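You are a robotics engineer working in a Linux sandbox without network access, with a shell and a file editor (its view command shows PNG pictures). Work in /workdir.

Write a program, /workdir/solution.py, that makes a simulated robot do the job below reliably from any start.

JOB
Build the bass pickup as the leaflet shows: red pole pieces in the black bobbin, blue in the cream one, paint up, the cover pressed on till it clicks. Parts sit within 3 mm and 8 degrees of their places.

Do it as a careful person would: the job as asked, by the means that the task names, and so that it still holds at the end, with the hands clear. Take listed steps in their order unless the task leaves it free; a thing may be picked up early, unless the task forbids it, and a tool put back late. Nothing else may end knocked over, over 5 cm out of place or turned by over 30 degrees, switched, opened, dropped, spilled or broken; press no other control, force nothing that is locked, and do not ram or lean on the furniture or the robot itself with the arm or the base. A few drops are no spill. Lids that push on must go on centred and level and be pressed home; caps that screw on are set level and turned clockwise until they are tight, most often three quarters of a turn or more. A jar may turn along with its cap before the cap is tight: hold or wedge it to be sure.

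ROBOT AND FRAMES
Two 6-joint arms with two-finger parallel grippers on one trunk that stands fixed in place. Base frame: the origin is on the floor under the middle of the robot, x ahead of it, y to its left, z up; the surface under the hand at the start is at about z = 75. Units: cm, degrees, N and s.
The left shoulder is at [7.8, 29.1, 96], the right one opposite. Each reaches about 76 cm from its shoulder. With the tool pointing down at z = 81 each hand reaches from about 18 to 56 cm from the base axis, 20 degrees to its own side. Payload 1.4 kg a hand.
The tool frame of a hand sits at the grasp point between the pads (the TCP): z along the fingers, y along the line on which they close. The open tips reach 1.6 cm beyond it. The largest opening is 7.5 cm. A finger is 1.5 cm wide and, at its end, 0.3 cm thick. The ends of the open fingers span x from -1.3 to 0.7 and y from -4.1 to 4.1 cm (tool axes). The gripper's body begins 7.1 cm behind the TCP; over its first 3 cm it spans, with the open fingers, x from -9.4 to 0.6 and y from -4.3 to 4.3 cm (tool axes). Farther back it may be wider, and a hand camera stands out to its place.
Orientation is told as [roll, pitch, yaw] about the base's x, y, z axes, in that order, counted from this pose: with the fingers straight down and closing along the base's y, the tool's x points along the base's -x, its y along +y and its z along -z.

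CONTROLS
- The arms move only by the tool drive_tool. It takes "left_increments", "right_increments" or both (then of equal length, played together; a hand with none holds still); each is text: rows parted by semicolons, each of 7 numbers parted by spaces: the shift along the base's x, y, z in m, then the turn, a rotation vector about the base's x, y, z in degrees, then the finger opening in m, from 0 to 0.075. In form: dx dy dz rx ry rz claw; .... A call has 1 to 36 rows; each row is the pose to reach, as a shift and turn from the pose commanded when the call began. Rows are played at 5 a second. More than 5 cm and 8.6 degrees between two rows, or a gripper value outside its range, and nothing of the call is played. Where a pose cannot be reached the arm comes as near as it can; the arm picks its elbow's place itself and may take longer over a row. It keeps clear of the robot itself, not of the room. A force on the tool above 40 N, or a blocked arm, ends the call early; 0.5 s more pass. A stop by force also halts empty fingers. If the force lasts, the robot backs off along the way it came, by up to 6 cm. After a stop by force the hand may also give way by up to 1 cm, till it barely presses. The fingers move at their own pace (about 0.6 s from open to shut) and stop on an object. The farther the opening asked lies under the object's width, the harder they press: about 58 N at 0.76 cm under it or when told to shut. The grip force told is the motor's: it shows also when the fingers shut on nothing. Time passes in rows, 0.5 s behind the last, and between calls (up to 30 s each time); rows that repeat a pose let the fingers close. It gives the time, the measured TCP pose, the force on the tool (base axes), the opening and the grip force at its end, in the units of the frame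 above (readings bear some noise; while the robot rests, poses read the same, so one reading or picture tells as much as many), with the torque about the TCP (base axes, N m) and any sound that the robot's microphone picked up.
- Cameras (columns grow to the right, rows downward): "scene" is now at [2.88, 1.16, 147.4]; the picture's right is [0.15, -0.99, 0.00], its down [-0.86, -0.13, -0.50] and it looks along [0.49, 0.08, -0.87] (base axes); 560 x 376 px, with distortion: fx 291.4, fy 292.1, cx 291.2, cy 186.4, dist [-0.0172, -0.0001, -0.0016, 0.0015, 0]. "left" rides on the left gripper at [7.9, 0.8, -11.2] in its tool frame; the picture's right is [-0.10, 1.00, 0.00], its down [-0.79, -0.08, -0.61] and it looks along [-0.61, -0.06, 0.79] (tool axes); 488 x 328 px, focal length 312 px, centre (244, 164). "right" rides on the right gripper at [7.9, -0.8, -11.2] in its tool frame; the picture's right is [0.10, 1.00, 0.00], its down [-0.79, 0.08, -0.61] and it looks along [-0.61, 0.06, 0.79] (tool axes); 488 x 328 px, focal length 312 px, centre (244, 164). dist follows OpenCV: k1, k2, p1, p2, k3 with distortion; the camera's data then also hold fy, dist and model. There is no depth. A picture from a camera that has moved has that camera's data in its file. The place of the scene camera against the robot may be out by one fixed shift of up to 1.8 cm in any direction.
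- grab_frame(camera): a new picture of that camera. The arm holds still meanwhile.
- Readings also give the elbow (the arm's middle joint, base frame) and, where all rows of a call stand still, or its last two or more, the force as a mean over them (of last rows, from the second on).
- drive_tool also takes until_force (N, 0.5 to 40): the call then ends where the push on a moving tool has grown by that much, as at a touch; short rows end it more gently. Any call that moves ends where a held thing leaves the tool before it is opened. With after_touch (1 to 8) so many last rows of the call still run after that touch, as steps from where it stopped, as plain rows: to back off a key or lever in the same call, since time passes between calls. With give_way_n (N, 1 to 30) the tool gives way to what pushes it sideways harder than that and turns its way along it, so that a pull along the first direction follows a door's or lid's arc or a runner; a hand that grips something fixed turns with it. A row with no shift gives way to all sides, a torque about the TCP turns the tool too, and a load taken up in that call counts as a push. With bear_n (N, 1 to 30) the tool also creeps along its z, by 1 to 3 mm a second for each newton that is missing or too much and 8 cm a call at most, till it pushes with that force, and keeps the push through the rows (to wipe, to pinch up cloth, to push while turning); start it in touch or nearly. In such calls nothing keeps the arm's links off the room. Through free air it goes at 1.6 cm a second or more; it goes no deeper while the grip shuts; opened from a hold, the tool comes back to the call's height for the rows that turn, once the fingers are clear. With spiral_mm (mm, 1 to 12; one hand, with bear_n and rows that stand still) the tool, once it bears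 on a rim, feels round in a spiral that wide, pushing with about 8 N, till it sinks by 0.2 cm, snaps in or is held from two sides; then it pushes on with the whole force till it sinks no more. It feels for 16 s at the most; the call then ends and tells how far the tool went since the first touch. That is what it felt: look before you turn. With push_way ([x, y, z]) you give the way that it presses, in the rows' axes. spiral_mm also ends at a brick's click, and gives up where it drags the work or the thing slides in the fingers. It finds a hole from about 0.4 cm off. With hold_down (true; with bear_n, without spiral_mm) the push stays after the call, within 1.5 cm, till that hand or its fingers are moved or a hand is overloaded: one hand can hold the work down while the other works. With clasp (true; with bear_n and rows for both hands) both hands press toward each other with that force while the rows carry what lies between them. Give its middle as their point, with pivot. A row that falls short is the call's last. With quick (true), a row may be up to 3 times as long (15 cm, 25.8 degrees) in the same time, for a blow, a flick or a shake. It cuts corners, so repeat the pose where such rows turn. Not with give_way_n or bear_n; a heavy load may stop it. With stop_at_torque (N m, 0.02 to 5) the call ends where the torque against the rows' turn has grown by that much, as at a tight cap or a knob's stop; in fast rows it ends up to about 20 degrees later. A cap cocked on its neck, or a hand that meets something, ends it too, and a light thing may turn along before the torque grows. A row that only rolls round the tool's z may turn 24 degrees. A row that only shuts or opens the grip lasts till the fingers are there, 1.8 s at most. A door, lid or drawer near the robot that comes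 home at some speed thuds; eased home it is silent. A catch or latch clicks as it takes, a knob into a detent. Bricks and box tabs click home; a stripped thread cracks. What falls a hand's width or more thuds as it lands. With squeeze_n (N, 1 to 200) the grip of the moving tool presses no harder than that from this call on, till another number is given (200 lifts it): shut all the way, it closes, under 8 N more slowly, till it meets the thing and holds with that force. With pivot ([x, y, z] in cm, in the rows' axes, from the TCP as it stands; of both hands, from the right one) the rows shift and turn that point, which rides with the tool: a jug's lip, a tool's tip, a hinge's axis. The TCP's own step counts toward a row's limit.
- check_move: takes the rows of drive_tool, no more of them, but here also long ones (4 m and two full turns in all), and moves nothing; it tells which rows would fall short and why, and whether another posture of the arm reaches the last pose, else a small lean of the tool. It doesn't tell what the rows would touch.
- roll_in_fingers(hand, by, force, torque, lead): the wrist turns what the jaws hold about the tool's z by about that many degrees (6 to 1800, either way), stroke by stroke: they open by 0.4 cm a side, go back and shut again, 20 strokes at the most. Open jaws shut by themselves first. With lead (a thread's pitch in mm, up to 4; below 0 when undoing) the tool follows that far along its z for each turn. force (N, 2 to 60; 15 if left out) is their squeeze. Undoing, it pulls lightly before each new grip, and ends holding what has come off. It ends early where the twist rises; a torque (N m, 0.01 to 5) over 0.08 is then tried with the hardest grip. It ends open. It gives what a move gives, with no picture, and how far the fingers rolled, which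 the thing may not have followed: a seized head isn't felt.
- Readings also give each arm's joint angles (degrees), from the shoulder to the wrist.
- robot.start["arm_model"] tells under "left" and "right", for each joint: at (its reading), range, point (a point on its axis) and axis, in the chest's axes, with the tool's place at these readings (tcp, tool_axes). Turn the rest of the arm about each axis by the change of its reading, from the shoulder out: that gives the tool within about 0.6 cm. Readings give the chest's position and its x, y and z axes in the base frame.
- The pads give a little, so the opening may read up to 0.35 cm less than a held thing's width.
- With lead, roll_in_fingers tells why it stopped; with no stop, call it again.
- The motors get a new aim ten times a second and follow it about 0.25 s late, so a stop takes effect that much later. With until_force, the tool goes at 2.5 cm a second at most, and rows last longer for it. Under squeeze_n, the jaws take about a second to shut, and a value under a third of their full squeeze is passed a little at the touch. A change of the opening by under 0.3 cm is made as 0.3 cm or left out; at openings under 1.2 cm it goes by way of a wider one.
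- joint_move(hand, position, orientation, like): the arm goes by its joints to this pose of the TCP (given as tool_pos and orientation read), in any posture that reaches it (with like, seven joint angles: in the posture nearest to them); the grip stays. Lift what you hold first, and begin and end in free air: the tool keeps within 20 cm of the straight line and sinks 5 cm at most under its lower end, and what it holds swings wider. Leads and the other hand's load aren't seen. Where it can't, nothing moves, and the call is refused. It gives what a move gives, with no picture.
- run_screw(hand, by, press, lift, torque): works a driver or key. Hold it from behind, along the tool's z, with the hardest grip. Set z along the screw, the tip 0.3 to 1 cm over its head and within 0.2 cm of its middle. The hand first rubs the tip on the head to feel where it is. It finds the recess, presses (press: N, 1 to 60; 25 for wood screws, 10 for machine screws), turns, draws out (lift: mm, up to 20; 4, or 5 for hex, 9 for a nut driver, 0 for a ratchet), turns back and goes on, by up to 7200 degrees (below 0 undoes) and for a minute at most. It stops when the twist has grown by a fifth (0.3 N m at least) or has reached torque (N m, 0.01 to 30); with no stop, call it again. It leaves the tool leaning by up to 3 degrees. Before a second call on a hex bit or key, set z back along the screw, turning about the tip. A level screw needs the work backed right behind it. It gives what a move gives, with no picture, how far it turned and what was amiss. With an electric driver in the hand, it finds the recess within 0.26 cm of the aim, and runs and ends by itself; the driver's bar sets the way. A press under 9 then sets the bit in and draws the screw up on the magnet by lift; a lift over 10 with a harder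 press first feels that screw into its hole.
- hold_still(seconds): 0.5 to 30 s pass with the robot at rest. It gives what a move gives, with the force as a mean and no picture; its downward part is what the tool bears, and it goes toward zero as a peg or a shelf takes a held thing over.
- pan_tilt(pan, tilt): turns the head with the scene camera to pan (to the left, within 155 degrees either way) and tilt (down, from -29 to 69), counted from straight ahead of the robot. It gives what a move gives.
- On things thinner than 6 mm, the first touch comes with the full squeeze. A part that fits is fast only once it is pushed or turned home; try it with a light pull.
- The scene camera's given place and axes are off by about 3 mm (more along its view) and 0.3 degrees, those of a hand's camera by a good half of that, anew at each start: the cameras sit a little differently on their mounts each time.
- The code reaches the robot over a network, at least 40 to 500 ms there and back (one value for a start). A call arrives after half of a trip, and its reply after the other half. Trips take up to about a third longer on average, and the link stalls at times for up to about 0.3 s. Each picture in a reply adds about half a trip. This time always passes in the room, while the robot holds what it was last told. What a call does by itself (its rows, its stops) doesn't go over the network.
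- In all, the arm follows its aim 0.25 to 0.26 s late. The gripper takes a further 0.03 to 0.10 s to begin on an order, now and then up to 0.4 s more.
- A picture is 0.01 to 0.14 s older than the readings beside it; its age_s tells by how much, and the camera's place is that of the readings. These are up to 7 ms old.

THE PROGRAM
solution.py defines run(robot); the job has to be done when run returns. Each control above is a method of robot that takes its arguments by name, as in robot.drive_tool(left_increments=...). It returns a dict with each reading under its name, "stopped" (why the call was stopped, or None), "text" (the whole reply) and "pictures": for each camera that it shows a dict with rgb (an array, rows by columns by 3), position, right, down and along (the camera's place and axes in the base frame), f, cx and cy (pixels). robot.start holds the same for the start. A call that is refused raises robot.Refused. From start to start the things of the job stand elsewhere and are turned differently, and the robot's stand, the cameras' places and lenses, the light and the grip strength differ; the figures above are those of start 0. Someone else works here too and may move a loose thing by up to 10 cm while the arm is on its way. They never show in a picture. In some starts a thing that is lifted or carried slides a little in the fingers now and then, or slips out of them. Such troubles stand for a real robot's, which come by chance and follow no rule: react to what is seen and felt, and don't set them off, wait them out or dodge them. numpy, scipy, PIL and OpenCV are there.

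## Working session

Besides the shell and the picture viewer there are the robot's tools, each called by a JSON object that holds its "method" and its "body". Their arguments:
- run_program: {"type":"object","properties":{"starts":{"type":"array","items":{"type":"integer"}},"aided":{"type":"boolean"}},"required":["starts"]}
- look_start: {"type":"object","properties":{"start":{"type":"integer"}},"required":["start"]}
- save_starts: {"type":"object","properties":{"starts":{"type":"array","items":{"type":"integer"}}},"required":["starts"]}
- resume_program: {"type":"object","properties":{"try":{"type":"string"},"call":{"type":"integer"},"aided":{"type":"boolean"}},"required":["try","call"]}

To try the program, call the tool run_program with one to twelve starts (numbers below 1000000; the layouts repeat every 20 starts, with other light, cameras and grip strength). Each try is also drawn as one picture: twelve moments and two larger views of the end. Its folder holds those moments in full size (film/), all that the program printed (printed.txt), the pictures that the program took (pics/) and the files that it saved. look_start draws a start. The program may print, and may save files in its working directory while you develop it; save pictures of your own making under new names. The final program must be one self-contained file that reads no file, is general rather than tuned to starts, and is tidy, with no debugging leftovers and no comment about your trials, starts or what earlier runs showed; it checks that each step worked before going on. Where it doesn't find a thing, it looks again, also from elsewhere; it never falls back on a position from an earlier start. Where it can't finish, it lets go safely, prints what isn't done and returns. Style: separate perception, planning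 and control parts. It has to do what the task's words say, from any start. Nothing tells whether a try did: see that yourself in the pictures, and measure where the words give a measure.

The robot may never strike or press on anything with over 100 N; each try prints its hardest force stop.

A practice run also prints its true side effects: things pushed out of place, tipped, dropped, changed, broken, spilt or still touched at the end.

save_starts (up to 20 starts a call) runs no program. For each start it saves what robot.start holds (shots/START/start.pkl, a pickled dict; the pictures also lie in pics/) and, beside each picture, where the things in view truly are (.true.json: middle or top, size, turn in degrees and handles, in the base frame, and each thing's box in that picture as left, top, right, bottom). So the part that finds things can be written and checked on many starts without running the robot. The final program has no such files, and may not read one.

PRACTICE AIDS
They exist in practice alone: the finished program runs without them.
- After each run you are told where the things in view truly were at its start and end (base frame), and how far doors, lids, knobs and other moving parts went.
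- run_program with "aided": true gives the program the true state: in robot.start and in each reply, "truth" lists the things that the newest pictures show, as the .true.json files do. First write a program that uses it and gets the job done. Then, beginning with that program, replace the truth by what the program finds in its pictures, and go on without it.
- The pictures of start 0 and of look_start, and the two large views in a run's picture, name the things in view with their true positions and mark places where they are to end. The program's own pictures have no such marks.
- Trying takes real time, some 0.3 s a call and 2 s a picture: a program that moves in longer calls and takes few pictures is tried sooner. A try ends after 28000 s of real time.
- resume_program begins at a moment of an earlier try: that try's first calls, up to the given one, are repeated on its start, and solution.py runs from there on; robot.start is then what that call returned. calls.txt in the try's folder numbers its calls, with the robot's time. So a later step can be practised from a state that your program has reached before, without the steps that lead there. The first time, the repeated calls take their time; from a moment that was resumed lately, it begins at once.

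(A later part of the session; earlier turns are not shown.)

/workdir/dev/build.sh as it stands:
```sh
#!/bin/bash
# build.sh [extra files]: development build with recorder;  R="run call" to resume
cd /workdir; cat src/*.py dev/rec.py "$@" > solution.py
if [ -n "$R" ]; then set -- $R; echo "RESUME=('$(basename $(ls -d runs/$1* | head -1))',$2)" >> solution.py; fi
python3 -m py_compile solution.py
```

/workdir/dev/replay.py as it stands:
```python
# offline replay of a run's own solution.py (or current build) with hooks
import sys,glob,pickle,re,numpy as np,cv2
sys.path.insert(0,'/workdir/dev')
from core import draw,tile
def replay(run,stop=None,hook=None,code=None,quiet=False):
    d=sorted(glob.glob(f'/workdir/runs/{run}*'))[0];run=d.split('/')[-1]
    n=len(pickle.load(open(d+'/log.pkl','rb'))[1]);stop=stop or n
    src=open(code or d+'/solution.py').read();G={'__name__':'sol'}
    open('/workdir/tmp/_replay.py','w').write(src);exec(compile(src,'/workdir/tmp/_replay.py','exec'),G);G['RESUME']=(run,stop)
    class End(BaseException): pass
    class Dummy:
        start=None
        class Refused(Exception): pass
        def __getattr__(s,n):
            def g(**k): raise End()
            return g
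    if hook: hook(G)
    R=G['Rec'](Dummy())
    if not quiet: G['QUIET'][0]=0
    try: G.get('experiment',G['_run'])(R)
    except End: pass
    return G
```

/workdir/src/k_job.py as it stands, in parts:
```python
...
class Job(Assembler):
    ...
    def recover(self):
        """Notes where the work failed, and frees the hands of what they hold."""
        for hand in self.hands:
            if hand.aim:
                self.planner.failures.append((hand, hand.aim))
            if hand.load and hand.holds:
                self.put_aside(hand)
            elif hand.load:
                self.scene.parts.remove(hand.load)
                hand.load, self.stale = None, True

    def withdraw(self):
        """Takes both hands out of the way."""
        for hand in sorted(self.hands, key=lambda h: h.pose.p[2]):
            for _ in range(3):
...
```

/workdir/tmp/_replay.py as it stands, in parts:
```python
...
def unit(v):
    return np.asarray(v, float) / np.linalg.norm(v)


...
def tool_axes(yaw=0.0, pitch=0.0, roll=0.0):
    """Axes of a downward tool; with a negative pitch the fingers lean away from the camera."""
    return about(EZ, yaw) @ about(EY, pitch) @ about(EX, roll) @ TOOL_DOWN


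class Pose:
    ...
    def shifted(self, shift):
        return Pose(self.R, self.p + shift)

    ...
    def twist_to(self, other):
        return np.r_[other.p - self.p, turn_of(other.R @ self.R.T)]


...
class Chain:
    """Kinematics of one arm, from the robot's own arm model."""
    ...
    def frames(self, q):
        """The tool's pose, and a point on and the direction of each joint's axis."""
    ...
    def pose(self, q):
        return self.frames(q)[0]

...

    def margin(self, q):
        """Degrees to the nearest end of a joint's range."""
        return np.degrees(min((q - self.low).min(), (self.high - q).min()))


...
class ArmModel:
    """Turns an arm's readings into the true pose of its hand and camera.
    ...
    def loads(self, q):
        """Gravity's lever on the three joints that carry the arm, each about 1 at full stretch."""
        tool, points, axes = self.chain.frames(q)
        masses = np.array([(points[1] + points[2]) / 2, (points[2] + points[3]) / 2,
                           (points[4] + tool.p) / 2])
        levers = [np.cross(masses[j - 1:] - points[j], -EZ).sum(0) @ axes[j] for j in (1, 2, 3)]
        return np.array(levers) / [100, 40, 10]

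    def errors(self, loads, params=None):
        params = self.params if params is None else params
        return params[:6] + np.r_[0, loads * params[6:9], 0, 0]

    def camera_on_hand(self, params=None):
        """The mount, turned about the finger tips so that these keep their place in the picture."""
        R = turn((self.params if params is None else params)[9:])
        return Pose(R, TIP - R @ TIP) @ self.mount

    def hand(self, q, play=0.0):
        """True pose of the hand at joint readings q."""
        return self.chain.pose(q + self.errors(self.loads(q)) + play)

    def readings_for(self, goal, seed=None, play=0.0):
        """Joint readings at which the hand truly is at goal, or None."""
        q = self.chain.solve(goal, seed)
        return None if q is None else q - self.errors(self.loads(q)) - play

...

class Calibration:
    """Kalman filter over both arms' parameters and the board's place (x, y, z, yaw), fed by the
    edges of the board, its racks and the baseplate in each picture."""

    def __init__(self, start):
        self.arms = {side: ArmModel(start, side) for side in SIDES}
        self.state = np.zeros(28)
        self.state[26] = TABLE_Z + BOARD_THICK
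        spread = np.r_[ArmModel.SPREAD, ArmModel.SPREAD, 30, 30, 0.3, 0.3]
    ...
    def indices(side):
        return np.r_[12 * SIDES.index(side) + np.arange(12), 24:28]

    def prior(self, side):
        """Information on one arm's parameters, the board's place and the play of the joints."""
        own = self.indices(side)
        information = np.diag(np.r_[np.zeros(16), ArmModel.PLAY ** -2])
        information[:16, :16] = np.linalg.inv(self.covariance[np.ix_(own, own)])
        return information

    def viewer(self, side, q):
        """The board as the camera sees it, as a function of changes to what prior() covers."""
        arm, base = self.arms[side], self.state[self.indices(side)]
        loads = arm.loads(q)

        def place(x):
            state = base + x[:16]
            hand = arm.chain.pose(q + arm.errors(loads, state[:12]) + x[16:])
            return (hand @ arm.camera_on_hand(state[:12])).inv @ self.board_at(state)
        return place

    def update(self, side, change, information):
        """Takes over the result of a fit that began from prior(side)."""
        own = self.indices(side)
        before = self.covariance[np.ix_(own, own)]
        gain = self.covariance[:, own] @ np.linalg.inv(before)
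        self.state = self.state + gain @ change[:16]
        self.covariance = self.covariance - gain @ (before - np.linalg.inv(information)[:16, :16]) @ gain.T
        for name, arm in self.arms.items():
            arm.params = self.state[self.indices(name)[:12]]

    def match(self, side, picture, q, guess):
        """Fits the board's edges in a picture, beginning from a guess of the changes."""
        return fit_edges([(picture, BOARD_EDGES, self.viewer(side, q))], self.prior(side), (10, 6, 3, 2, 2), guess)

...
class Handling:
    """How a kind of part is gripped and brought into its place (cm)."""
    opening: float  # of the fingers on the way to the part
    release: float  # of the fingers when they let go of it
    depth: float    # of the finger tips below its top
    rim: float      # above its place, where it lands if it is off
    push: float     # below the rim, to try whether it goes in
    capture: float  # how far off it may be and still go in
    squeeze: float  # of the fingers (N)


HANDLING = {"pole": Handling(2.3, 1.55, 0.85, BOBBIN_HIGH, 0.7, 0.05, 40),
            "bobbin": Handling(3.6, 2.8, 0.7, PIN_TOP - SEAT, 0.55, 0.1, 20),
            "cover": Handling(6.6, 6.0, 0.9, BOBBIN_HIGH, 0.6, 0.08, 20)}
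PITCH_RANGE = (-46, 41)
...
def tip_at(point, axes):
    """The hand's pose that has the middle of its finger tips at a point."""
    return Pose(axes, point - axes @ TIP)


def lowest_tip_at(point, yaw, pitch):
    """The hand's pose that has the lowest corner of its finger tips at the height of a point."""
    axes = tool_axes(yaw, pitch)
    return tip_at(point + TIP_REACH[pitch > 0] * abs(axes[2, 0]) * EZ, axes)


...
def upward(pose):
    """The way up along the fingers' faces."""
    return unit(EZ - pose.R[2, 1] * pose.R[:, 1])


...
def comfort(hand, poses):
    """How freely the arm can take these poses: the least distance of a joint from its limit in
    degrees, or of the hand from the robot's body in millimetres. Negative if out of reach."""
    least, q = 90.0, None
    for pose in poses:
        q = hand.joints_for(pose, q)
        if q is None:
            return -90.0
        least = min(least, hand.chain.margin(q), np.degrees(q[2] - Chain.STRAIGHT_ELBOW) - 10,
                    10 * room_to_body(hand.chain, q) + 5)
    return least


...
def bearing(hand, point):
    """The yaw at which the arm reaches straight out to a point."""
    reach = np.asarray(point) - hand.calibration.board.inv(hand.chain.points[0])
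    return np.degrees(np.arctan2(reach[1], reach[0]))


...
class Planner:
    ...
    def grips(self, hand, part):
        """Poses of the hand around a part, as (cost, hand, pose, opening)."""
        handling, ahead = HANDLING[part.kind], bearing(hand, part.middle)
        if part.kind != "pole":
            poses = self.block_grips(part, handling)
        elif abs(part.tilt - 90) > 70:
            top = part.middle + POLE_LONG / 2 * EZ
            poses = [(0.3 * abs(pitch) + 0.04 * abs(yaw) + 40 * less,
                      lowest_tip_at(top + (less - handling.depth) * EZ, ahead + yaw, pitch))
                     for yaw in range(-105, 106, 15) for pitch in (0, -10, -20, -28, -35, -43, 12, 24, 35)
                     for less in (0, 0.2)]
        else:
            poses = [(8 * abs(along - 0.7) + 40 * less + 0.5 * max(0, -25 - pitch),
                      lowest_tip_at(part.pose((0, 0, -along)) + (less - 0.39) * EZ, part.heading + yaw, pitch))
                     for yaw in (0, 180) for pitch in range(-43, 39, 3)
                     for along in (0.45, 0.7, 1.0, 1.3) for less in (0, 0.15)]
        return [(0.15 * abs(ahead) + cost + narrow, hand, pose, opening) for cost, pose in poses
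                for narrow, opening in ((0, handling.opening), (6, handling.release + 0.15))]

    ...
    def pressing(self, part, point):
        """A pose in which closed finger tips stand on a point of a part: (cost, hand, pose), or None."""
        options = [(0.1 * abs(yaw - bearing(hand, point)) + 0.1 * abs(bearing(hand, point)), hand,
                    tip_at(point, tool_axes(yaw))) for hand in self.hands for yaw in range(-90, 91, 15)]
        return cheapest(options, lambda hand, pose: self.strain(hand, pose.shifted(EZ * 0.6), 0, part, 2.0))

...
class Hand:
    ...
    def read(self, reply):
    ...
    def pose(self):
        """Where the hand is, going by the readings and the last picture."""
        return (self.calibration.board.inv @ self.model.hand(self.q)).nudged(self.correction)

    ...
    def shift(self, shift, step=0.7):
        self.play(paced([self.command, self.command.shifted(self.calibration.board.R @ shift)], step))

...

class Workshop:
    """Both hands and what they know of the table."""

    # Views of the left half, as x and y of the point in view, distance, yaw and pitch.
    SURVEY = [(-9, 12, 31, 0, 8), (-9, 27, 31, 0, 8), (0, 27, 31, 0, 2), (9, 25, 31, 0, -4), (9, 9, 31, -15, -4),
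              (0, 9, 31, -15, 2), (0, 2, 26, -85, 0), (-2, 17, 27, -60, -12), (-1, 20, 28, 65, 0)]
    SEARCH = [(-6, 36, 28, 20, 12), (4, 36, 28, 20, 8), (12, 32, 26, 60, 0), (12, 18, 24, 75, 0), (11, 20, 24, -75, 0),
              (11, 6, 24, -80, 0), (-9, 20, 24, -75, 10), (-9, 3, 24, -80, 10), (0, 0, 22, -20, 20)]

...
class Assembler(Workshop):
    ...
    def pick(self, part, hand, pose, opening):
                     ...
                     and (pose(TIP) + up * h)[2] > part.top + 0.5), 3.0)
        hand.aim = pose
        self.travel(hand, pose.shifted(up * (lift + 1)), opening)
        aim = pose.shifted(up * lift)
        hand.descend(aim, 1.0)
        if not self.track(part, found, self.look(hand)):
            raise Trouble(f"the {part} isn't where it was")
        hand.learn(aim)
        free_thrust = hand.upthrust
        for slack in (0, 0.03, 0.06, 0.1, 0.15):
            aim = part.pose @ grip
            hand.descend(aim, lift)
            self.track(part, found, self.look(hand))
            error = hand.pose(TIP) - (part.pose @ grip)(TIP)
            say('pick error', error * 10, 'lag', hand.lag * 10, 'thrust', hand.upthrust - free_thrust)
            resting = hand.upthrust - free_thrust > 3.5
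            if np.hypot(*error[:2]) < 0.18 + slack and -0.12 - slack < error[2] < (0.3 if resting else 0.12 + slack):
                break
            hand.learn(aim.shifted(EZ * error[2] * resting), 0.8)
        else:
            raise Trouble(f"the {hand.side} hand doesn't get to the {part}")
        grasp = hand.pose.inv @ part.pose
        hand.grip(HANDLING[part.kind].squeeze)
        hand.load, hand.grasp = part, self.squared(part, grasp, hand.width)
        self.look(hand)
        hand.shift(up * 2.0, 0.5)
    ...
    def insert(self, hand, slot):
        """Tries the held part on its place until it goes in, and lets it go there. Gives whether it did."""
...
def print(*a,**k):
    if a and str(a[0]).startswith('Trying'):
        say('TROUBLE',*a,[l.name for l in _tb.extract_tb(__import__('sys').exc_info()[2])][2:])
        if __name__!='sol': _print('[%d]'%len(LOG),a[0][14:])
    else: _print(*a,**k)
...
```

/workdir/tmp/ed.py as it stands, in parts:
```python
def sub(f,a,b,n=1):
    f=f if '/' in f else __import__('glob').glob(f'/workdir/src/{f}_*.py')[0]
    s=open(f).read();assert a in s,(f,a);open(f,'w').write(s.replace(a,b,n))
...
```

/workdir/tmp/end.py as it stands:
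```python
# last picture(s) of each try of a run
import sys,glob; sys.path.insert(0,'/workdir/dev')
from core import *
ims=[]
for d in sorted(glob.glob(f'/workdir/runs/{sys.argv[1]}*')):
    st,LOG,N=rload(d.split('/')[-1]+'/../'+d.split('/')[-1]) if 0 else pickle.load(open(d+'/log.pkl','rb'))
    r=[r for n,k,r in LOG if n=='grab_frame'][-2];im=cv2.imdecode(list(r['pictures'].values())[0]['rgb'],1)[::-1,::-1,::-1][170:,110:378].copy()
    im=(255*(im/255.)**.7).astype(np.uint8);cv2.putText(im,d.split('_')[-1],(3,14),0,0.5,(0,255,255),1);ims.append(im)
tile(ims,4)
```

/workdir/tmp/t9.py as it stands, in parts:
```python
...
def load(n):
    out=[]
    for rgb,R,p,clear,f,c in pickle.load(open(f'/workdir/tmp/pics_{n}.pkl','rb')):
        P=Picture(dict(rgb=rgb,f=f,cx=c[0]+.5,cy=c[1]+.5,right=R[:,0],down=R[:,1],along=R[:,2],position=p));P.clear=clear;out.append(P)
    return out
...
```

```bash
cd /workdir && ls shots | tr '\n' ' '; ls shots/16 shots/16/*; python3 -c "
import json;d=json.load(open('shots/16/pics/000_scene.true.json'));print(json.dumps(d)[:2500])"; cat src/b_shapes.py | sed -n 1,60p
```

```text
0 1 10 11 12 13 14 15 16 17 18 19 2 3 4 5 6 7 8 9 shots/16/start.pkl

shots/16:
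pics
start.pkl

shots/16/pics:
000_left.json
000_left.png
000_left.true.json
000_right.json
000_right.png
000_right.true.json
000_scene.json
000_scene.png
000_scene.true.json
{"time_s": 0.0, "things": [{"name": "wound bobbin", "centre": [55.4, 19.5, 76.6], "size": [9.2, 2.3, 1.2], "yaw": -90.0, "tilt": 0, "foot_top_z": [76.0, 77.2], "box": [159, 172, 197, 202]}, {"name": "pole piece", "centre": [43.9, 28.8, 77.0], "size": [1.0, 1.0, 2.1], "yaw": 44.0, "tilt": 0, "foot_top_z": [76.0, 78.1], "box": [166, 243, 173, 249]}, {"name": "pole piece", "centre": [47.1, 34.0, 76.1], "size": [1.0, 1.0, 2.1], "yaw": 56.0, "tilt": 0, "foot_top_z": [75.0, 77.1], "box": [141, 246, 148, 252]}, {"name": "pole piece", "centre": [40.5, 21.0, 77.0], "size": [1.0, 1.0, 2.1], "yaw": 172.0, "tilt": 0, "foot_top_z": [76.0, 78.1], "box": [203, 235, 209, 241]}, {"name": "pole piece", "centre": [42.6, 9.9, 77.0], "size": [1.0, 1.0, 2.1], "yaw": 28.0, "tilt": 0, "foot_top_z": [76.0, 78.1], "box": [238, 200, 243, 207]}, {"name": "wound bobbin", "centre": [52.7, 28.6, 76.6], "size": [9.2, 2.3, 1.2], "yaw": 156.0, "tilt": 0, "foot_top_z": [76.0, 77.2], "box": [144, 197, 159, 237]}, {"name": "pole piece", "centre": [44.9, -21.5, 77.0], "size": [1.0, 1.0, 2.1], "yaw": -92.0, "tilt": 0, "foot_top_z": [76.0, 78.1], "box": [335, 122, 339, 130]}, {"name": "pole piece", "centre": [57.6, -20.6, 77.0], "size": [1.0, 1.0, 2.1], "yaw": -54.0, "tilt": 0, "foot_top_z": [76.0, 78.1], "box": [302, 89, 306, 97]}, {"name": "pole piece", "centre": [37.4, -7.0, 76.1], "size": [1.0, 1.0, 2.1], "yaw": 63.0, "tilt": 0, "foot_top_z": [75.0, 77.1], "box": [308, 178, 312, 185]}, {"name": "pole piece", "centre": [60.4, -14.2, 76.1], "size": [1.0, 1.0, 2.1], "yaw": -179.0, "tilt": 0, "foot_top_z": [75.0, 77.1], "box": [276, 97, 280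, 103]}, {"name": "pickup cover", "centre": [53.2, -13.5, 77.0], "size": [9.7, 5.2, 2.1], "yaw": -90.0, "tilt": 0, "foot_top_z": [76.0, 78.1], "box": [271, 101, 314, 139]}]}
# ======================================================================================
# Shapes of the parts (cm). A part's origin is the middle of its top face, its y runs
# along its length; the board's origin is on its top face, under the baseplate's middle.
# ======================================================================================

class Edges:
    """Sample points on edges, each with its direction. An edge of a wall also has the wall's
    outward direction and `drop`, the wall's height: positive at its top, negative at its foot."""

    def __init__(self, points, tangents, outward=0.0, drop=0.0):
        self.points = np.asarray(points, float)
        self.tangents = np.broadcast_to(tangents, self.points.shape)
        self.outward = np.broadcast_to(outward, self.points.shape)
        self.drop = np.broadcast_to(drop, len(self.points))

    def __len__(self):
        return len(self.points)

    def __add__(self, other):
        return Edges(*(np.concatenate(pair) for pair in zip(self.fields(), other.fields())))

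    def __radd__(self, zero):
        return self

    def __getitem__(self, keep):
        return Edges(*(field[keep] for field in self.fields()))

    def fields(self):
        return self.points, self.tangents, self.outward, self.drop

    def placed(self, pose):
        return Edges(pose(self.points), self.tangents @ pose.R.T, self.outward @ pose.R.T, self.drop)


def line(a, b, spacing, outward=0.0, drop=0.0):
    a, b = np.asarray(a, float), np.asarray(b, float)
    count = max(1, int(round(np.linalg.norm(b - a) / spacing)))
    along = (np.arange(count)[:, None] + 0.5) / count
    return Edges(a + along * (b - a), unit(b - a), outward, drop)


def rectangle(middle, half, spacing, drop):
    corners = [np.add(middle, [sx * half[0], sy * half[1], 0])
               for sx, sy in ((1, -1), (1, 1), (-1, 1), (-1, -1))]
    return sum(line(a, b, spacing, np.cross(unit(b - a), EZ), drop)
               for a, b in zip(corners, corners[1:] + corners[:1]))


def slab(top, half, spacing, height):
    """The upper and lower edges of a block."""
    return rectangle(top, half, spacing, height) + rectangle(top - height * EZ, half, spacing, -height)


def circle(middle, radius, count):
    angle = np.arange(count) * 2 * np.pi / count
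    radial = np.c_[np.cos(angle), np.sin(angle), np.zeros(count)]
    return Edges(np.add(middle, radius * radial), np.cross(EZ, radial))


TABLE_Z = 75.0
```

```bash
cd /workdir && cat > tmp/errs.py <<'E'
import sys,json,os; sys.path.insert(0,'/workdir/dev')
from replay import *
run=sys.argv[1];stop=int(sys.argv[2]) if len(sys.argv)>2 else None
data=[];K={}
def hook(G):
    C=G['Calibration'];old=C.observe
    def observe(self,side,picture,q,landmarks,learn):
        f=old(self,side,picture,q,landmarks,learn);K['c']=self
        h=f.camera@self.arms[side].camera_on_hand().inv;r=self.arms[side].chain.pose(q)
        data.append((len(G['LOG']),side,q.copy(),(h.R,h.p),(r.R,r.p),f.matched,f.shown,learn))
        return f
    C.observe=observe
    W=G['Workshop'];oi=W.__init__
    def init(s,robot): oi(s,robot);K['w']=s
    W.__init__=init
G=replay(run,stop,hook,quiet=True)
n=int(run.split('start')[1])%20
T=[t for f in glob.glob(f'shots/{n}/pics/*.true.json') for t in json.load(open(f))['things']]
c=K['c'];b=c.board
d=[]
for p in K['w'].scene.parts:
    if p.kind=='pole' and not p.fitted:
        e=np.array([np.array(t['centre'])-b(p.middle) for t in T]);e=e[np.linalg.norm(e,axis=1).argmin()];d.append(e)
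print(run,'board',b.p,np.degrees(c.state[-1]).round(2),'truth-est',np.median(d,0) if d else None)
for s in ('left','right'): print('  ',s,np.degrees(c.arms[s].params).round(1))
pickle.dump((data,(b.R,b.p),np.median(d,0) if d else None),open(f'tmp/errs_{run}.pkl','wb'))
E
for r in 027_start16 027_start55 027_start32 027_start4; do python3 tmp/errs.py $r 42 2>&1 | grep -v '^\[' & 
[ $(jobs -r | wc -l) -ge 2 ] && wait -n; done; wait
```

```text
027_start55 board [49.72 -1.73 76.15] 0.09 truth-est [-0.57 -0.3  -0.12]
   left [-0.5 -1.6  0.4 -1.2 -0.   1.7  0.8  0.2  0.4  0.2  0.1 -0. ]
   right [-0.1 -0.4 -0.2 -0.8 -0.5  2.  -0.   0.   0.7 -0.1 -0.  -0. ]
027_start16 board [50.22  0.51 76.08] -3.52 truth-est [-0.97  2.15 -0.13]
   left [ 3.  -0.7 -0.5 -5.2 -0.1  0.9  0.4 -0.1  0.5 -0.  -0.1  0. ]
   right [-4.1  0.8 -0.9  3.7 -1.   1.9  0.2 -0.3  0.6 -0.2  0.   0.1]
027_start4 board [39.15 -6.4  75.84] 1.21 truth-est [ 0.04 -0.52  0.11]
   left [-1.   0.3 -0.1  1.9  0.5 -2.5  0.5  0.   1.  -0.   0.1  0. ]
   right [ 2.1 -0.5  0.2 -1.2  2.6  0.1  0.5  0.1  0.5  0.   0.   0. ]
027_start32 board [33.59  3.71 75.95] 2.19 truth-est [ 0.68 -0.41 -0.  ]
   left [-1.7 -0.5  1.3  2.2 -0.2 -0.8  0.3  0.1  1.1  0.3  0.2 -0. ]
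   right [ 2.8 -0.6 -0.2 -1.1  2.7 -1.2  1.1 -0.1  0.5 -0.  -0.1 -0. ]
```

```bash
cd /workdir && python3 - <<'E'
import re
s=open('tmp/errs.py').read()
s=s.replace("K['c']=self\n","K['c']=self\n        if 'P' not in K and len(K['w'].scene.parts)>9: K['P']=[p.middle for p in K['w'].scene.parts if p.kind=='pole']\n")
s=s[:s.index("d=[]\n")]+'''
P=np.array(K['P']);Q=np.array([min((np.array(t['centre']) for t in T),key=lambda c:np.linalg.norm(c-b(p))+100*(abs(c[2]-b(p)[2])>.6)) for p in P])
ok=np.ones(len(P),bool)
for _ in range(4):
    p0,q0=P[ok].mean(0),Q[ok].mean(0);a,bb=(P-p0)[ok],(Q-q0)[ok]
    yaw=np.arctan2((a[:,0]*bb[:,1]-a[:,1]*bb[:,0]).sum(),(a[:,:2]*bb[:,:2]).sum());R=G['turn'](G['EZ']*yaw);t=q0-R@p0
    e=np.linalg.norm(P@R.T+t-Q,axis=1);ok=e<max(0.15,e[ok].max()*.9) if e[ok].max()>.15 else ok
print(run,'est',b.p,np.degrees(c.state[-1]).round(2),'true',t,np.degrees(yaw).round(2),e.round(2))
B=G['Pose'](R,t);Po=G['Pose']
out=[(n,s,q,Po(*r).twist_to(B@Po(*h)),r,m,sh,l) for n,s,q,h,r,m,sh,l in data]
pickle.dump(out,open(f'tmp/errs_{run}.pkl','wb'))
'''
open('tmp/errs.py','w').write(s)
E
python3 tmp/errs.py 027_start16 2>&1 | grep -v '^\[' & python3 tmp/errs.py 027_start55 2>&1 | grep -v '^\['; wait
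python3 - <<'E'
import pickle,numpy as np
np.set_printoptions(suppress=True,linewidth=170,precision=1)
D=pickle.load(open('/workdir/tmp/errs_027_start16.pkl','rb'))
for n,s,q,e,r,m,sh,l in D:
    if m>150 and m>.7*sh and (n<130 or n%5==0): print(n,s[0],np.degrees(q).round(0),e[:3]*10,np.degrees(e[3:]),m,sh)
E
```

```text
Not done: cover not latched.
027_start16 est [50.62  0.26 75.52] -3.47 true [49.18  2.97 75.99] -0.04 [0.06 0.11 0.05 0.07 0.05 0.06 0.07 0.07]
The pickup is built.
027_start55 est [50.07 -1.75 75.72] 0.12 true [49.16 -2.03 76.  ] 0.03 [0.07 0.06 0.06 0.06 0.07 0.06 0.08 0.06]
5 l [21. 35. 78. 74. 90. 20.] [ -2.7 -11.4  -1.6] [-2.2 -6.1  1.5] 335 389
7 l [-1. 26. 84. 77. 90. -2.] [-1.2 -2.1 -0.8] [ 0.1 -6.7  1.5] 296 306
9 l [-1. 36. 68. 77. 90. -2.] [-1.9 -1.3  1.5] [-0.1 -6.5  1.5] 184 198
13 l [18. 42. 63. 61. 91.  1.] [-3.2 -9.1  7. ] [-2.2 -5.7  1.1] 162 179
15 l [22. 31. 78. 63. 91.  5.] [-1.8 -9.5  3.8] [-2.6 -5.7  1.3] 282 321
17 l [ 23.  55.  47.  77.  77. -61.] [-4.2 -6.   3.5] [-2.1 -5.2  1.6] 314 336
19 l [  9.  35.  79.  65.  80. -52.] [-2.5 -3.4  3.8] [-1.  -5.8  1.4] 264 305
25 r [29. 30. 72. 74. 92. 26.] [-0.5 -7.9 -0.8] [-0.7  3.5 -2.5] 388 445
27 r [ 9. 30. 76. 77. 91.  7.] [-0.3 -2.9  1.4] [ 0.6  3.  -2.9] 190 226
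33 r [28. 39. 66. 52. 95.  9.] [-2.  -8.6 -6.7] [-0.2  4.  -1.8] 181 200
35 r [31. 44. 53. 73. 93. 12.] [ -0.4 -10.8  -2.7] [-0.9  3.6 -2.5] 258 277
37 r [ 32.  52.  51.  64.  79. -53.] [ -0.8 -13.3  -6.3] [-1.5  4.  -2.6] 298 336
39 r [ 19.  29.  87.  53.  83. -44.] [-2.8 -7.  -2.9] [-0.   4.1 -2.4] 283 312
66 l [20. 36. 77. 73. 91. 20.] [-1.4 -8.7 -1.8] [-2.1 -6.2  1.9] 329 368
68 l [-0. 26. 84. 76. 90. -1.] [-1.4 -0.7 -1.3] [-0.  -6.6  1.7] 283 294
76 l [22. 30. 79. 62. 91.  5.] [-2.  -9.7  3.9] [-2.7 -5.7  1.5] 276 304
78 l [ 23.  55.  45.  77.  76. -62.] [-5.4 -6.1  3.4] [-2.1 -5.3  1.7] 303 319
80 l [  9.  35.  80.  65.  80. -52.] [-2.9 -2.8  3.7] [-1.1 -5.9  1.5] 270 306
85 r [28. 46. 60. 77. 88. 25.] [ 1.9 -8.7  0.9] [-1.2  3.3 -2.8] 264 279
87 r [ 9. 31. 76. 77. 89.  7.] [-0.2 -2.   1.8] [ 0.5  3.4 -2.8] 207 240
93 r [28. 39. 67. 51. 95.  9.] [-1.7 -8.8 -7.1] [-0.5  4.2 -1.9] 188 197
95 r [30. 44. 53. 73. 93. 12.] [ -0.3 -10.7  -2.9] [-1.1  3.7 -2.5] 248 268
97 r [ 32.  51.  52.  64.  79. -54.] [ -0.4 -14.7  -6. ] [-1.5  4.3 -2.6] 282 314
99 r [ 19.  29.  88.  51.  83. -43.] [-2.7 -7.  -3. ] [-0.1  4.2 -2.3] 280 309
105 l [   7.   57.   63.   73.   61. -105.] [-2.9 -0.4  1. ] [-0.4 -5.9  1.3] 214 236
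107 l [   6.   58.   64.   71.   61. -105.] [-2.9  0.   1.1] [-0.4 -5.9  1.3] 171 189
109 l [   6.   58.   65.   70.   60. -106.] [-2.7  0.4  1. ] [-0.4 -5.8  1.3] 186 197
111 l [   6.   57.   64.   73.   60. -106.] [-2.3  0.8 -0.1] [-0.4 -5.9  1.4] 233 240
114 l [ 25.  62.  51.  60.  64. -62.] [-6.1 -6.4  5.6] [-2.2 -5.   1.5] 159 164
116 l [ 25.  63.  50.  59.  63. -63.] [-6.3 -6.3  5.8] [-2.2 -5.   1.4] 156 168
118 l [ 25.  62.  52.  57.  63. -63.] [-5.6 -6.3  6.7] [-2.2 -5.1  1.4] 162 172
120 l [ 25.  63.  52.  57.  62. -63.] [-5.8 -5.5  5.9] [-2.3 -4.9  1.5] 177 197
122 l [ 25.  64.  54.  55.  62. -63.] [-6.  -6.9  6. ] [-2.2 -5.   1.4] 161 180
125 l [ 25.  62.  51.  59.  62. -63.] [-6.  -5.1  4.5] [-2.1 -4.6  1.6] 362 427
185 l [31. 53. 73. 32. 90. -1.] [ -5.9 -11.6   9.1] [-3.4 -5.2  0.9] 360 504
195 l [ 14.  29. 116.  21.  90.  -1.] [-2.6 -6.2  8.6] [-1.5 -6.   1.6] 364 440
220 l [27. 38. 96. 32. 90. -1.] [ -3.8 -11.5   5.4] [-3.  -5.2  1.4] 320 380
225 l [ 26.  60.  54.  58.  76. -46.] [-5.7 -7.5  5.3] [-2.3 -5.   1.4] 436 531
255 r [42. 66. 41. 52. 90. -2.] [  0.4 -15.6  -6.8] [-2.   3.7 -2.3] 330 448
260 r [42. 67. 34. 57. 90. -2.] [  0.4 -16.2  -8.8] [-2.1  3.9 -2. ] 287 365
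265 r [ 13.  28. 115.  13.  91.  -2.] [-3.2 -5.1 -4.2] [ 0.4  4.1 -2.3] 202 260
290 r [ 38.  28. 118.   9.  90.  -2.] [ -0.4 -12.3  -6.5] [-2.   4.3 -2.2] 176 205
295 r [ 38.  52.  66.  39.  86. -16.] [ -0.3 -14.7  -6.8] [-1.8  4.1 -2.1] 323 448
375 l [ 33.  61.  53.  54.  79. -31.] [ -7.9 -10.8   5.7] [-2.8 -4.8  1.9] 253 301
380 l [ 32.  61.  51.  57.  79. -31.] [ -7.9 -11.3   3.9] [-2.9 -4.7  1.6] 290 321
450 l [31. 51. 66. 48. 89. -2.] [ -6.2 -11.7   5.1] [-2.8 -5.2  2. ] 167 193
```

```bash
cd /workdir && cat tmp/ed.py; cat > tmp/e1.py <<'E'
import sys; sys.path.insert(0,'/workdir/tmp')
from ed import *
sub('a','''    def margin(self, q):''','''    def bend(self, q):
        """Degrees by which the elbow is bent."""
        return np.degrees(q[2] - self.STRAIGHT_ELBOW)

    def margin(self, q):''')
sub('d','''    def prior(self, side):
        """Information on one arm's parameters, the board's place and the play of the joints."""
        own = self.indices(side)
        information = np.diag(np.r_[np.zeros(16), ArmModel.PLAY ** -2])
''','''    def prior(self, side, q):
        """Information on one arm's parameters, the board's place, the play of the joints and the
        arm's reach, which is less sure the more the arm is stretched."""
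        own = self.indices(side)
        reach = 0.1 * (45 / max(self.arms[side].chain.bend(q), 12)) ** 2
        information = np.diag(np.r_[np.zeros(16), ArmModel.PLAY ** -2, reach ** -2])
''')
sub('d','''        loads = arm.loads(q)

        def place(x):
            state = base + x[:16]
            hand = arm.chain.pose(q + arm.errors(loads, state[:12]) + x[16:])
''','''        loads, (_, joints, _) = arm.loads(q), arm.chain.frames(q)
        outward = unit(joints[3] - joints[1])

        def place(x):
            state = base + x[:16]
            hand = arm.chain.pose(q + arm.errors(loads, state[:12]) + x[16:22]).shifted(outward * x[22])
''')
sub('d','began from prior(side)','began from prior()')
sub('d','self.prior(side)','self.prior(side, q)',3)
sub('d','''    def hand(self, q, play=0.0):
        """True pose of the hand at joint readings q."""
        return self.chain.pose(q + self.errors(self.loads(q)) + play)

    def readings_for(self, goal, seed=None, play=0.0):''','''    def hand(self, q):
        """True pose of the hand at joint readings q."""
        return self.chain.pose(q + self.errors(self.loads(q)))

    def readings_for(self, goal, seed=None):''')
sub('d','q - self.errors(self.loads(q)) - play','q - self.errors(self.loads(q))')
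sub('g','''np.degrees(q[2] - Chain.STRAIGHT_ELBOW) - 10,
                    10 * room_to_body''','''0.7 * (hand.chain.bend(q) - 8), 10 * room_to_body''')
sub('g','''    opening: float  # of the fingers on the way to the part
''','''    openings: tuple  # of the fingers on the way to the part, best first
''')
sub('g','Handling(2.3, 1.55','Handling((2.3, 1.7), 1.55')
sub('g','Handling(3.6, 2.8','Handling((4.6, 3.6, 2.95), 2.8')
sub('g','Handling(6.6, 6.0','Handling((7.2, 6.6, 6.15), 6.0')
sub('g','''        return [(0.15 * abs(ahead) + cost + narrow, hand, pose, opening) for cost, pose in poses
                for narrow, opening in ((0, handling.opening), (6, handling.release + 0.15))]''','''        return [(0.15 * abs(ahead) + cost + narrow, hand, pose, opening) for cost, pose in poses
                for narrow, opening in zip(np.linspace(0, 6, len(handling.openings)), handling.openings)]''')
sub('g','''        options = [(0.1 * abs(yaw - bearing(hand, point)) + 0.1 * abs(bearing(hand, point)), hand,
                    tip_at(point, tool_axes(yaw))) for hand in self.hands for yaw in range(-90, 91, 15)]''','''        options = [(0.1 * abs(yaw - bearing(hand, point)) + 0.1 * abs(bearing(hand, point)) + 0.7 * abs(pitch), hand,
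                    lowest_tip_at(point, yaw, pitch))
                   for hand in self.hands for yaw in range(-90, 91, 15) for pitch in (0, -8, -16, -24)]''')
E
python3 tmp/e1.py; grep -n "play" src/d_*.py; grep -n "TIP\b\|TIP_REACH" src/b_shapes.py; cat tmp/p1.py
```

```text
def sub(f,a,b,n=1):
    f=f if '/' in f else __import__('glob').glob(f'/workdir/src/{f}_*.py')[0]
    s=open(f).read();assert a in s,(f,a);open(f,'w').write(s.replace(a,b,n))
def between(f,a,b,new):
    """replace from start of a up to (not including) b"""
    f=f if '/' in f else __import__('glob').glob(f'/workdir/src/{f}_*.py')[0]
    s=open(f).read();i=s.index(a);j=s.index(b,i+1) if b else len(s);open(f,'w').write(s[:i]+new+s[j:])
91:        """Information on one arm's parameters, the board's place, the play of the joints and the
122:TIP = np.array([0.1, 0.0, 1.6])
123:TIP_REACH = (0.58, 0.88)  # from TIP to the pad's corners toward the camera and away from it
# offline planning check on the surveyed layouts
import sys; sys.path.insert(0,'/workdir/dev')
from surv import *
say=lambda *a:None
def desc(plan):
    if not plan: return '-'
    c,h,pose,op=plan;return '%s%.0f(y%.0f p%.0f r%.0f)'%(h.side[0],c,np.degrees(np.arctan2(-pose.R[1,0],-pose.R[0,0])),np.degrees(np.arcsin(pose.R[2,0])),np.degrees(np.arcsin(pose.R[2,1])))
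V=Volume()
for r in RUNS:
    if sys.argv[1:] and r[9:] not in sys.argv[1:]: continue
    R=Replay(r);A=Assembler(R);T=R.NOTES[-1][1][1];A.calibration.state[24:26]=[t['centre'][:2] for t in T if t['name']=='pickup baseplate'][0]
    f=f'/workdir/tmp/parts_{r}.pkl'
    if not os.path.exists(f):
        P=survey(r)
        for s in sorted(slots(),key=lambda s:-s.half[0]): A.scene.parts.append(A.find(s,P))
        pickle.dump([(p.kind,p.colour,p.pose.R,p.pose.p) for p in A.scene.parts],open(f,'wb'))
    A.scene.parts[:]=[Part(k,c,Pose(R_,p)) for k,c,R_,p in pickle.load(open(f,'rb'))]
    o=[];t0=time.time()
    for s in slots():
        part=min([p for p in A.scene.parts if not p.fitted and str(p)==str(s)],key=lambda p:(p.tilt>3,np.linalg.norm(p.middle)));d=''
        for it in range(3):
            plan=A.planner.direct(part,s)
            if plan: d+=desc(plan) if it or plan[0]>30 else plan[1].side[0]+'%.0f'%plan[0];break
            plan=(A.planner.raising(part) if part.kind=='pole' else None) or A.planner.any_grip(part);d+=desc(plan)+'>'
            if not plan: break
            g=A.planner.set_down(plan[1],part,plan[2].inv@part.pose)
            if not g: d+='noroom';break
            part.pose=g;d+='[%.0f,%.0f t%.0f]'%(*part.middle[:2],part.tilt)
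            if part.tilt<45: part.pose=Pose(turn_onto(g.R[:,2],EZ)@g.R,np.r_[g.p[:2],2*part.half[2]])
        o.append(d);part.pose=s.pose;part.fitted=True
    print(r[9:],'%.0fs'%(time.time()-t0),' '.join(o))
```

```bash
cd /workdir && cat > tmp/e1.py <<'E'
import sys; sys.path.insert(0,'/workdir/tmp')
from ed import *
sub('j','''        free_thrust = hand.upthrust
        for slack''','''        free_thrust, across = hand.upthrust, pose.R[:2, 1]
        leeway = max(0, opening / 2 - part.half[0] - 0.6) * (part.kind != "pole" and part.tilt < 3)
        for slack''')
sub('j','''            if np.hypot(*error[:2]) < 0.18 + slack and -0.12 - slack < error[2] < (0.3 if resting else 0.12 + slack):
''','''            aside = np.linalg.norm(error[:2] - across * np.clip(error[:2] @ across, -leeway, leeway))
            if aside < 0.18 + slack and -0.12 - slack < error[2] < (0.3 if resting else 0.12 + slack):
''')
sub('k','''                hand.load, self.stale = None, True
''','''                hand.load, self.stale = None, True
            if hand.aim and not hand.load:
                with contextlib.suppress(Trouble):
                    hand.shift(upward(hand.pose) * 2.0)
''')
sub('k','''        """Notes where the work failed, and frees the hands of what they hold."""''','''        """Notes where the work failed, frees the hands of what they hold, and lifts them clear."""''')
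E
python3 tmp/e1.py; sed -n '/def recover/,/def withdraw/p' src/k_job.py; time python3 tmp/p1.py 1 2 4 6 12 17
```

```text
    def recover(self):
        """Notes where the work failed, frees the hands of what they hold, and lifts them clear."""
        for hand in self.hands:
            if hand.aim:
                self.planner.failures.append((hand, hand.aim))
            if hand.load and hand.holds:
                self.put_aside(hand)
            elif hand.load:
                self.scene.parts.remove(hand.load)
                hand.load, self.stale = None, True
            if hand.aim and not hand.load:
                with contextlib.suppress(Trouble):
                    hand.shift(upward(hand.pose) * 2.0)

    def withdraw(self):
1 51s l17 l18 l15 l11 l10 l10 r11 r8 r43(y-4 p-43 r0)>[-7,0 t6]r13(y38 p-20 r0) r24(y-2 p-31 r0)>[-7,-2 t90]l43(y-70 p-43 r0)>[-7,-2 t6]r12(y35 p-10 r0) r10
2 24s l61(y69 p-5 r11) l4 l6 l2 l7 l6 r10 r10 r9 r16(y-6 p-1 r0)>[-7,-5 t90]r38(y142 p38 r0)>[-7,-5 t6]l9(y-46 p0 r0) r12
4 4s l11 l11 r12 r13 l12 l6 r8 r11 r2 r3 r1
12 15s l49(y100 p11 r18)>[7,15 t12]l3(y-109 p-0 r0) l5 l8 l4 l2 l2 r13 l20 r5 r8 r2
17 6s l12 l17 r11 r12 l13 l9 r7 r4 r3 r32(y-89 p38 r0)>[7,-8 t6]r8(y19 p-10 r0) r1
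6 6s l6 l7 l10 l8 l5 l5 r10 r9 r7 r5 r11
real	1m50.023s
user	1m49.430s
sys	0m0.644s
```

```bash
cd /workdir && dev/build.sh && python3 tmp/end.py 027
```

```text
(no output)
```

View /workdir/tmp/a.png

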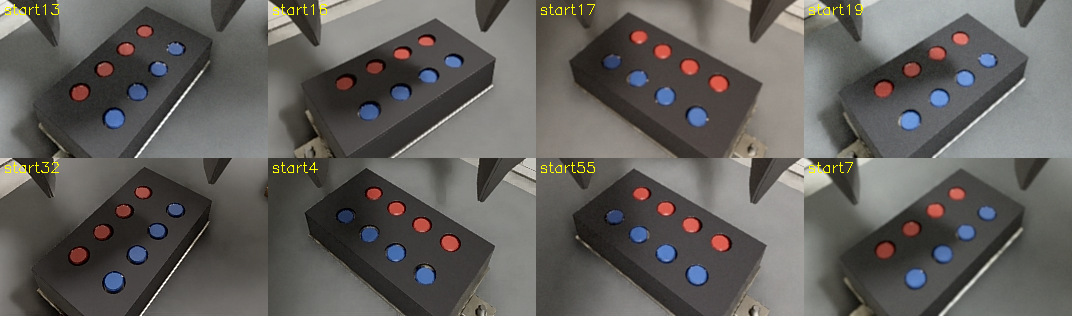

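{"method": "run_program", "body": {"starts": [16,36,5,6,10]}}

```text
start 16: the program ran to its end; ended at 805 s after 417 calls; force stops 0; side effects: none; picture: runs/028_start16/film.png
truly, at the start (base frame, cm): wound bobbin middle [55.4, 19.5, 76.6], turned -90.0 degrees; pole piece middle [43.9, 28.8, 77.0], turned 44.0 degrees; pole piece middle [47.1, 34.0, 76.1], turned 56.0 degrees; pole piece middle [40.5, 21.0, 77.0], turned 172.0 degrees; pole piece middle [42.6, 9.9, 77.0], turned 28.0 degrees; wound bobbin middle [52.7, 28.6, 76.6], turned 156.0 degrees; pole piece middle [44.9, -21.5, 77.0], turned -92.0 degrees; pole piece middle [57.6, -20.6, 77.0], turned -54.0 degrees; pole piece middle [37.4, -7.0, 76.1], turned 63.0 degrees; pole piece middle [60.4, -14.2, 76.1], turned -179.0 degrees; pickup cover middle [53.2, -13.5, 77.0], turned -90.0 degrees
truly, at the end (base frame, cm): wound bobbin middle [50.4, 3.0, 76.8], turned -90.0 degrees; pole piece middle [50.4, 0.2, 77.3], turned 12.0 degrees; pole piece middle [50.4, 2.0, 77.3], turned 21.0 degrees; pole piece middle [50.4, 4.0, 77.3], turned 144.0 degrees; pole piece middle [50.4, 5.9, 77.3], turned -14.0 degrees; wound bobbin middle [48.0, 2.9, 76.8], turned 90.0 degrees; pole piece middle [48.0, 3.8, 77.3], turned -66.0 degrees; pole piece middle [48.0, 5.8, 77.3], turned -23.0 degrees; pole piece middle [48.0, 2.0, 77.3], turned 79.0 degrees; pole piece middle [48.0, 0.1, 77.3], turned -117.0 degrees; pickup cover middle [49.2, 3.0, 77.3], turned -90.0 degrees
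truly, parts that move: adding machine plus key slides from 0 (shut) to 3 (open) mm: -0 at the start, -0 to -0 on the way, -0 at the end
[47] the left hand can't reach there.
The pickup is built.

start 36: the program ran to its end; ended at 939 s after 490 calls; force stops 0; side effects: none; picture: runs/028_start36/film.png
truly, at the start (base frame, cm): wound bobbin middle [55.4, 19.5, 76.6], turned -90.0 degrees; pole piece middle [43.9, 28.8, 77.0], turned 44.0 degrees; pole piece middle [40.5, 21.0, 77.0], turned 172.0 degrees; pole piece middle [42.6, 9.9, 77.0], turned 28.0 degrees; wound bobbin middle [52.7, 28.6, 76.6], turned 156.0 degrees; pole piece middle [44.9, -21.5, 77.0], turned -92.0 degrees; pole piece middle [57.6, -20.6, 77.0], turned -54.0 degrees; pole piece middle [37.4, -7.0, 76.1], turned 63.0 degrees; pole piece middle [60.4, -14.2, 76.1], turned -179.0 degrees; pickup cover middle [53.2, -13.5, 77.0], turned -90.0 degrees
truly, at the end (base frame, cm): wound bobbin middle [50.4, 2.9, 76.8], turned -90.0 degrees; pole piece middle [50.4, 0.1, 77.3], turned 13.0 degrees; pole piece middle [50.4, 2.0, 77.3], turned 7.0 degrees; pole piece middle [50.4, 3.9, 77.3], turned 158.0 degrees; pole piece middle [50.4, 5.8, 77.3], turned 57.0 degrees; wound bobbin middle [48.1, 2.9, 76.8], turned 90.0 degrees; pole piece middle [48.1, 3.9, 77.3], turned -50.0 degrees; pole piece middle [48.1, 5.8, 77.3], turned -20.0 degrees; pole piece middle [48.0, 2.0, 77.3], turned 80.0 degrees; pole piece middle [48.1, 0.1, 77.3], turned -101.0 degrees; pickup cover middle [49.2, 3.0, 77.3], turned -90.0 degrees
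truly, parts that move: adding machine total key slides from 0 (shut) to 3 (open) mm: -0 at the start, -0 to -0 on the way, -0 at the end; adding machine zero key slides from 0 (shut) to 3 (open) mm: -0 at the start, -0 to -0 on the way, -0 at the end
[49] the left hand can't reach there.
[156] the black bobbin isn't where it was.
The pickup is built.

start 5: the program ran to its end; ended at 578 s after 311 calls; force stops 0; side effects: none; picture: runs/028_start5/film.png
truly, at the start (base frame, cm): wound bobbin middle [50.4, 19.5, 76.6], turned -90.0 degrees; pole piece middle [41.9, 28.2, 77.0], turned 6.0 degrees; pole piece middle [41.4, 23.4, 77.0], turned -54.0 degrees; pole piece middle [57.2, 26.1, 76.1], turned 81.0 degrees; pole piece middle [34.7, 11.4, 77.0], turned -18.0 degrees; wound bobbin middle [34.1, 22.2, 76.6], turned -89.0 degrees; pole piece middle [32.8, -13.4, 76.1], turned -107.0 degrees; pole piece middle [50.9, 2.3, 77.0], turned 94.0 degrees; pole piece middle [37.4, -24.0, 76.1], turned 58.0 degrees; pickup cover middle [48.2, -13.5, 77.0], turned -90.0 degrees; pickup baseplate middle [44.2, 3.0, 76.9], turned -90.0 degrees; pickup work board middle [44.2, 3.0, 75.9], turned -90.0 degrees; pickup leaflet middle [65.0, -7.3, 88.1], turned -91.0 degrees
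truly, at the end (base frame, cm): wound bobbin middle [45.4, 3.0, 76.8], turned -90.0 degrees; pole piece middle [45.4, 0.1, 77.3], turned -28.0 degrees; pole piece middle [45.4, 2.1, 77.3], turned -108.0 degrees; pole piece middle [45.4, 4.0, 77.3], turned 22.0 degrees; pole piece middle [45.4, 5.9, 77.3], turned -62.0 degrees; wound bobbin middle [43.0, 3.0, 76.8], turned -90.0 degrees; pole piece middle [43.0, 2.0, 77.3], turned -68.0 degrees; pole piece middle [43.0, 0.2, 77.3], turned 72.0 degrees; pole piece middle [43.0, 4.0, 77.3], turned 74.0 degrees; pole piece middle [43.0, 5.9, 77.3], turned 3.0 degrees; pickup cover middle [44.2, 3.0, 77.3], turned -90.0 degrees
truly, parts that move: adding machine nine key slides from 0 (shut) to 3 (open) mm: -0 at the start, -0 to -0 on the way, -0 at the end; adding machine seven key slides from 0 (shut) to 3 (open) mm: -0 at the start, -0 to -0 on the way, -0 at the end; adding machine eight key slides from 0 (shut) to 3 (open) mm: -0 at the start, -0 to -0 on the way, -0 at the end; adding machine total key slides from 0 (shut) to 3 (open) mm: -0 at the start, -0 to -0 on the way, -0 at the end
The pickup is built.

start 6: the program ran to its end; ended at 861 s after 428 calls; force stops 0; side effects: none; picture: runs/028_start6/film.png
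truly, at the start (base frame, cm): wound bobbin middle [44.4, 20.2, 76.6], turned -172.0 degrees; pole piece middle [52.3, 26.5, 77.0], turned 173.0 degrees; pole piece middle [32.9, 18.5, 76.1], turned 111.0 degrees; pole piece middle [35.9, 26.8, 77.0], turned 56.0 degrees; pole piece middle [49.6, 9.9, 77.0], turned -72.0 degrees; wound bobbin middle [42.0, 33.7, 75.6], turned 170.0 degrees; pole piece middle [47.1, -24.5, 75.5], turned -179.0 degrees; pole piece middle [35.1, -25.3, 76.1], turned -46.0 degrees; pole piece middle [32.5, -14.9, 76.1], turned 113.0 degrees; pole piece middle [34.6, -21.7, 77.0], turned 144.0 degrees; pickup cover middle [48.2, -13.5, 77.0], turned -90.0 degrees; pickup baseplate middle [44.2, 3.0, 76.9], turned -90.0 degrees; pickup work board middle [44.2, 3.0, 75.9], turned -90.0 degrees; paper roll middle [62.5, 20.5, 77.8], turned 180.0 degrees; staple strip middle [63.0, 29.0, 75.5], turned -90.0 degrees; pickup leaflet middle [64.7, -6.6, 88.1], turned -91.0 degrees
truly, at the end (base frame, cm): wound bobbin middle [45.5, 3.0, 76.8], turned 90.0 degrees; pole piece middle [45.5, 0.2, 77.3], turned 139.0 degrees; pole piece middle [45.5, 4.0, 77.3], turned 71.0 degrees; pole piece middle [45.5, 2.1, 77.3], turned -51.0 degrees; pole piece middle [45.5, 5.8, 77.3], turned -64.0 degrees; wound bobbin middle [43.1, 3.0, 76.8], turned 90.0 degrees; pole piece middle [43.1, 0.2, 77.3], turned 121.0 degrees; pole piece middle [43.0, 5.8, 77.3], turned -11.0 degrees; pole piece middle [43.1, 2.0, 77.3], turned 154.0 degrees; pole piece middle [43.0, 3.9, 77.3], turned -175.0 degrees; pickup cover middle [44.2, 3.0, 77.3], turned -90.0 degrees
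The pickup is built.

start 10: the program ran to its end; ended at 662 s after 315 calls; force stops 0; side effects: none; picture: runs/028_start10/film.png
truly, at the start (base frame, cm): wound bobbin middle [50.4, 19.5, 76.6], turned -90.0 degrees; pole piece middle [36.3, 17.5, 77.0], turned 175.0 degrees; pole piece middle [49.3, 28.8, 77.0], turned -75.0 degrees; pole piece middle [47.4, 18.2, 77.0], turned -148.0 degrees; pole piece middle [51.5, 6.5, 77.0], turned 56.0 degrees; wound bobbin middle [43.5, 26.9, 76.6], turned -115.0 degrees; pole piece middle [32.5, -20.6, 76.1], turned 45.0 degrees; pole piece middle [50.6, 2.9, 77.0], turned 107.0 degrees; pole piece middle [39.5, -28.4, 76.1], turned -104.0 degrees; pole piece middle [48.2, -22.9, 77.0], turned 30.0 degrees; pickup cover middle [48.2, -13.5, 77.0], turned -90.0 degrees; pickup baseplate middle [44.2, 3.0, 76.9], turned -90.0 degrees; pickup work board middle [44.2, 3.0, 75.9], turned -90.0 degrees; paper roll middle [62.5, 20.5, 77.8], turned 180.0 degrees; pickup leaflet middle [65.0, -14.5, 88.1], turned -89.0 degrees; staple strip middle [63.0, 29.0, 75.5], turned -90.0 degrees
truly, at the end (base frame, cm): wound bobbin middle [45.4, 3.0, 76.8], turned -90.0 degrees; pole piece middle [45.4, 4.0, 77.3], turned 103.0 degrees; pole piece middle [45.4, 0.2, 77.3], turned -111.0 degrees; pole piece middle [45.4, 2.1, 77.3], turned 117.0 degrees; pole piece middle [45.4, 5.9, 77.3], turned 21.0 degrees; wound bobbin middle [43.0, 3.0, 76.8], turned 90.0 degrees; pole piece middle [43.0, 2.0, 77.3], turned 97.0 degrees; pole piece middle [43.0, 0.1, 77.3], turned 70.0 degrees; pole piece middle [43.0, 5.8, 77.3], turned -60.0 degrees; pole piece middle [43.0, 3.9, 77.3], turned 78.0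 degrees; pickup cover middle [44.2, 3.0, 77.3], turned -90.0 degrees
truly, parts that move: adding machine three key slides from 0 (shut) to 3 (open) mm: -0 at the start, -0 to -0 on the way, -0 at the end; adding machine plus key slides from 0 (shut) to 3 (open) mm: -0 at the start, -0 to -0 on the way, -0 at the end
The pickup is built.
```

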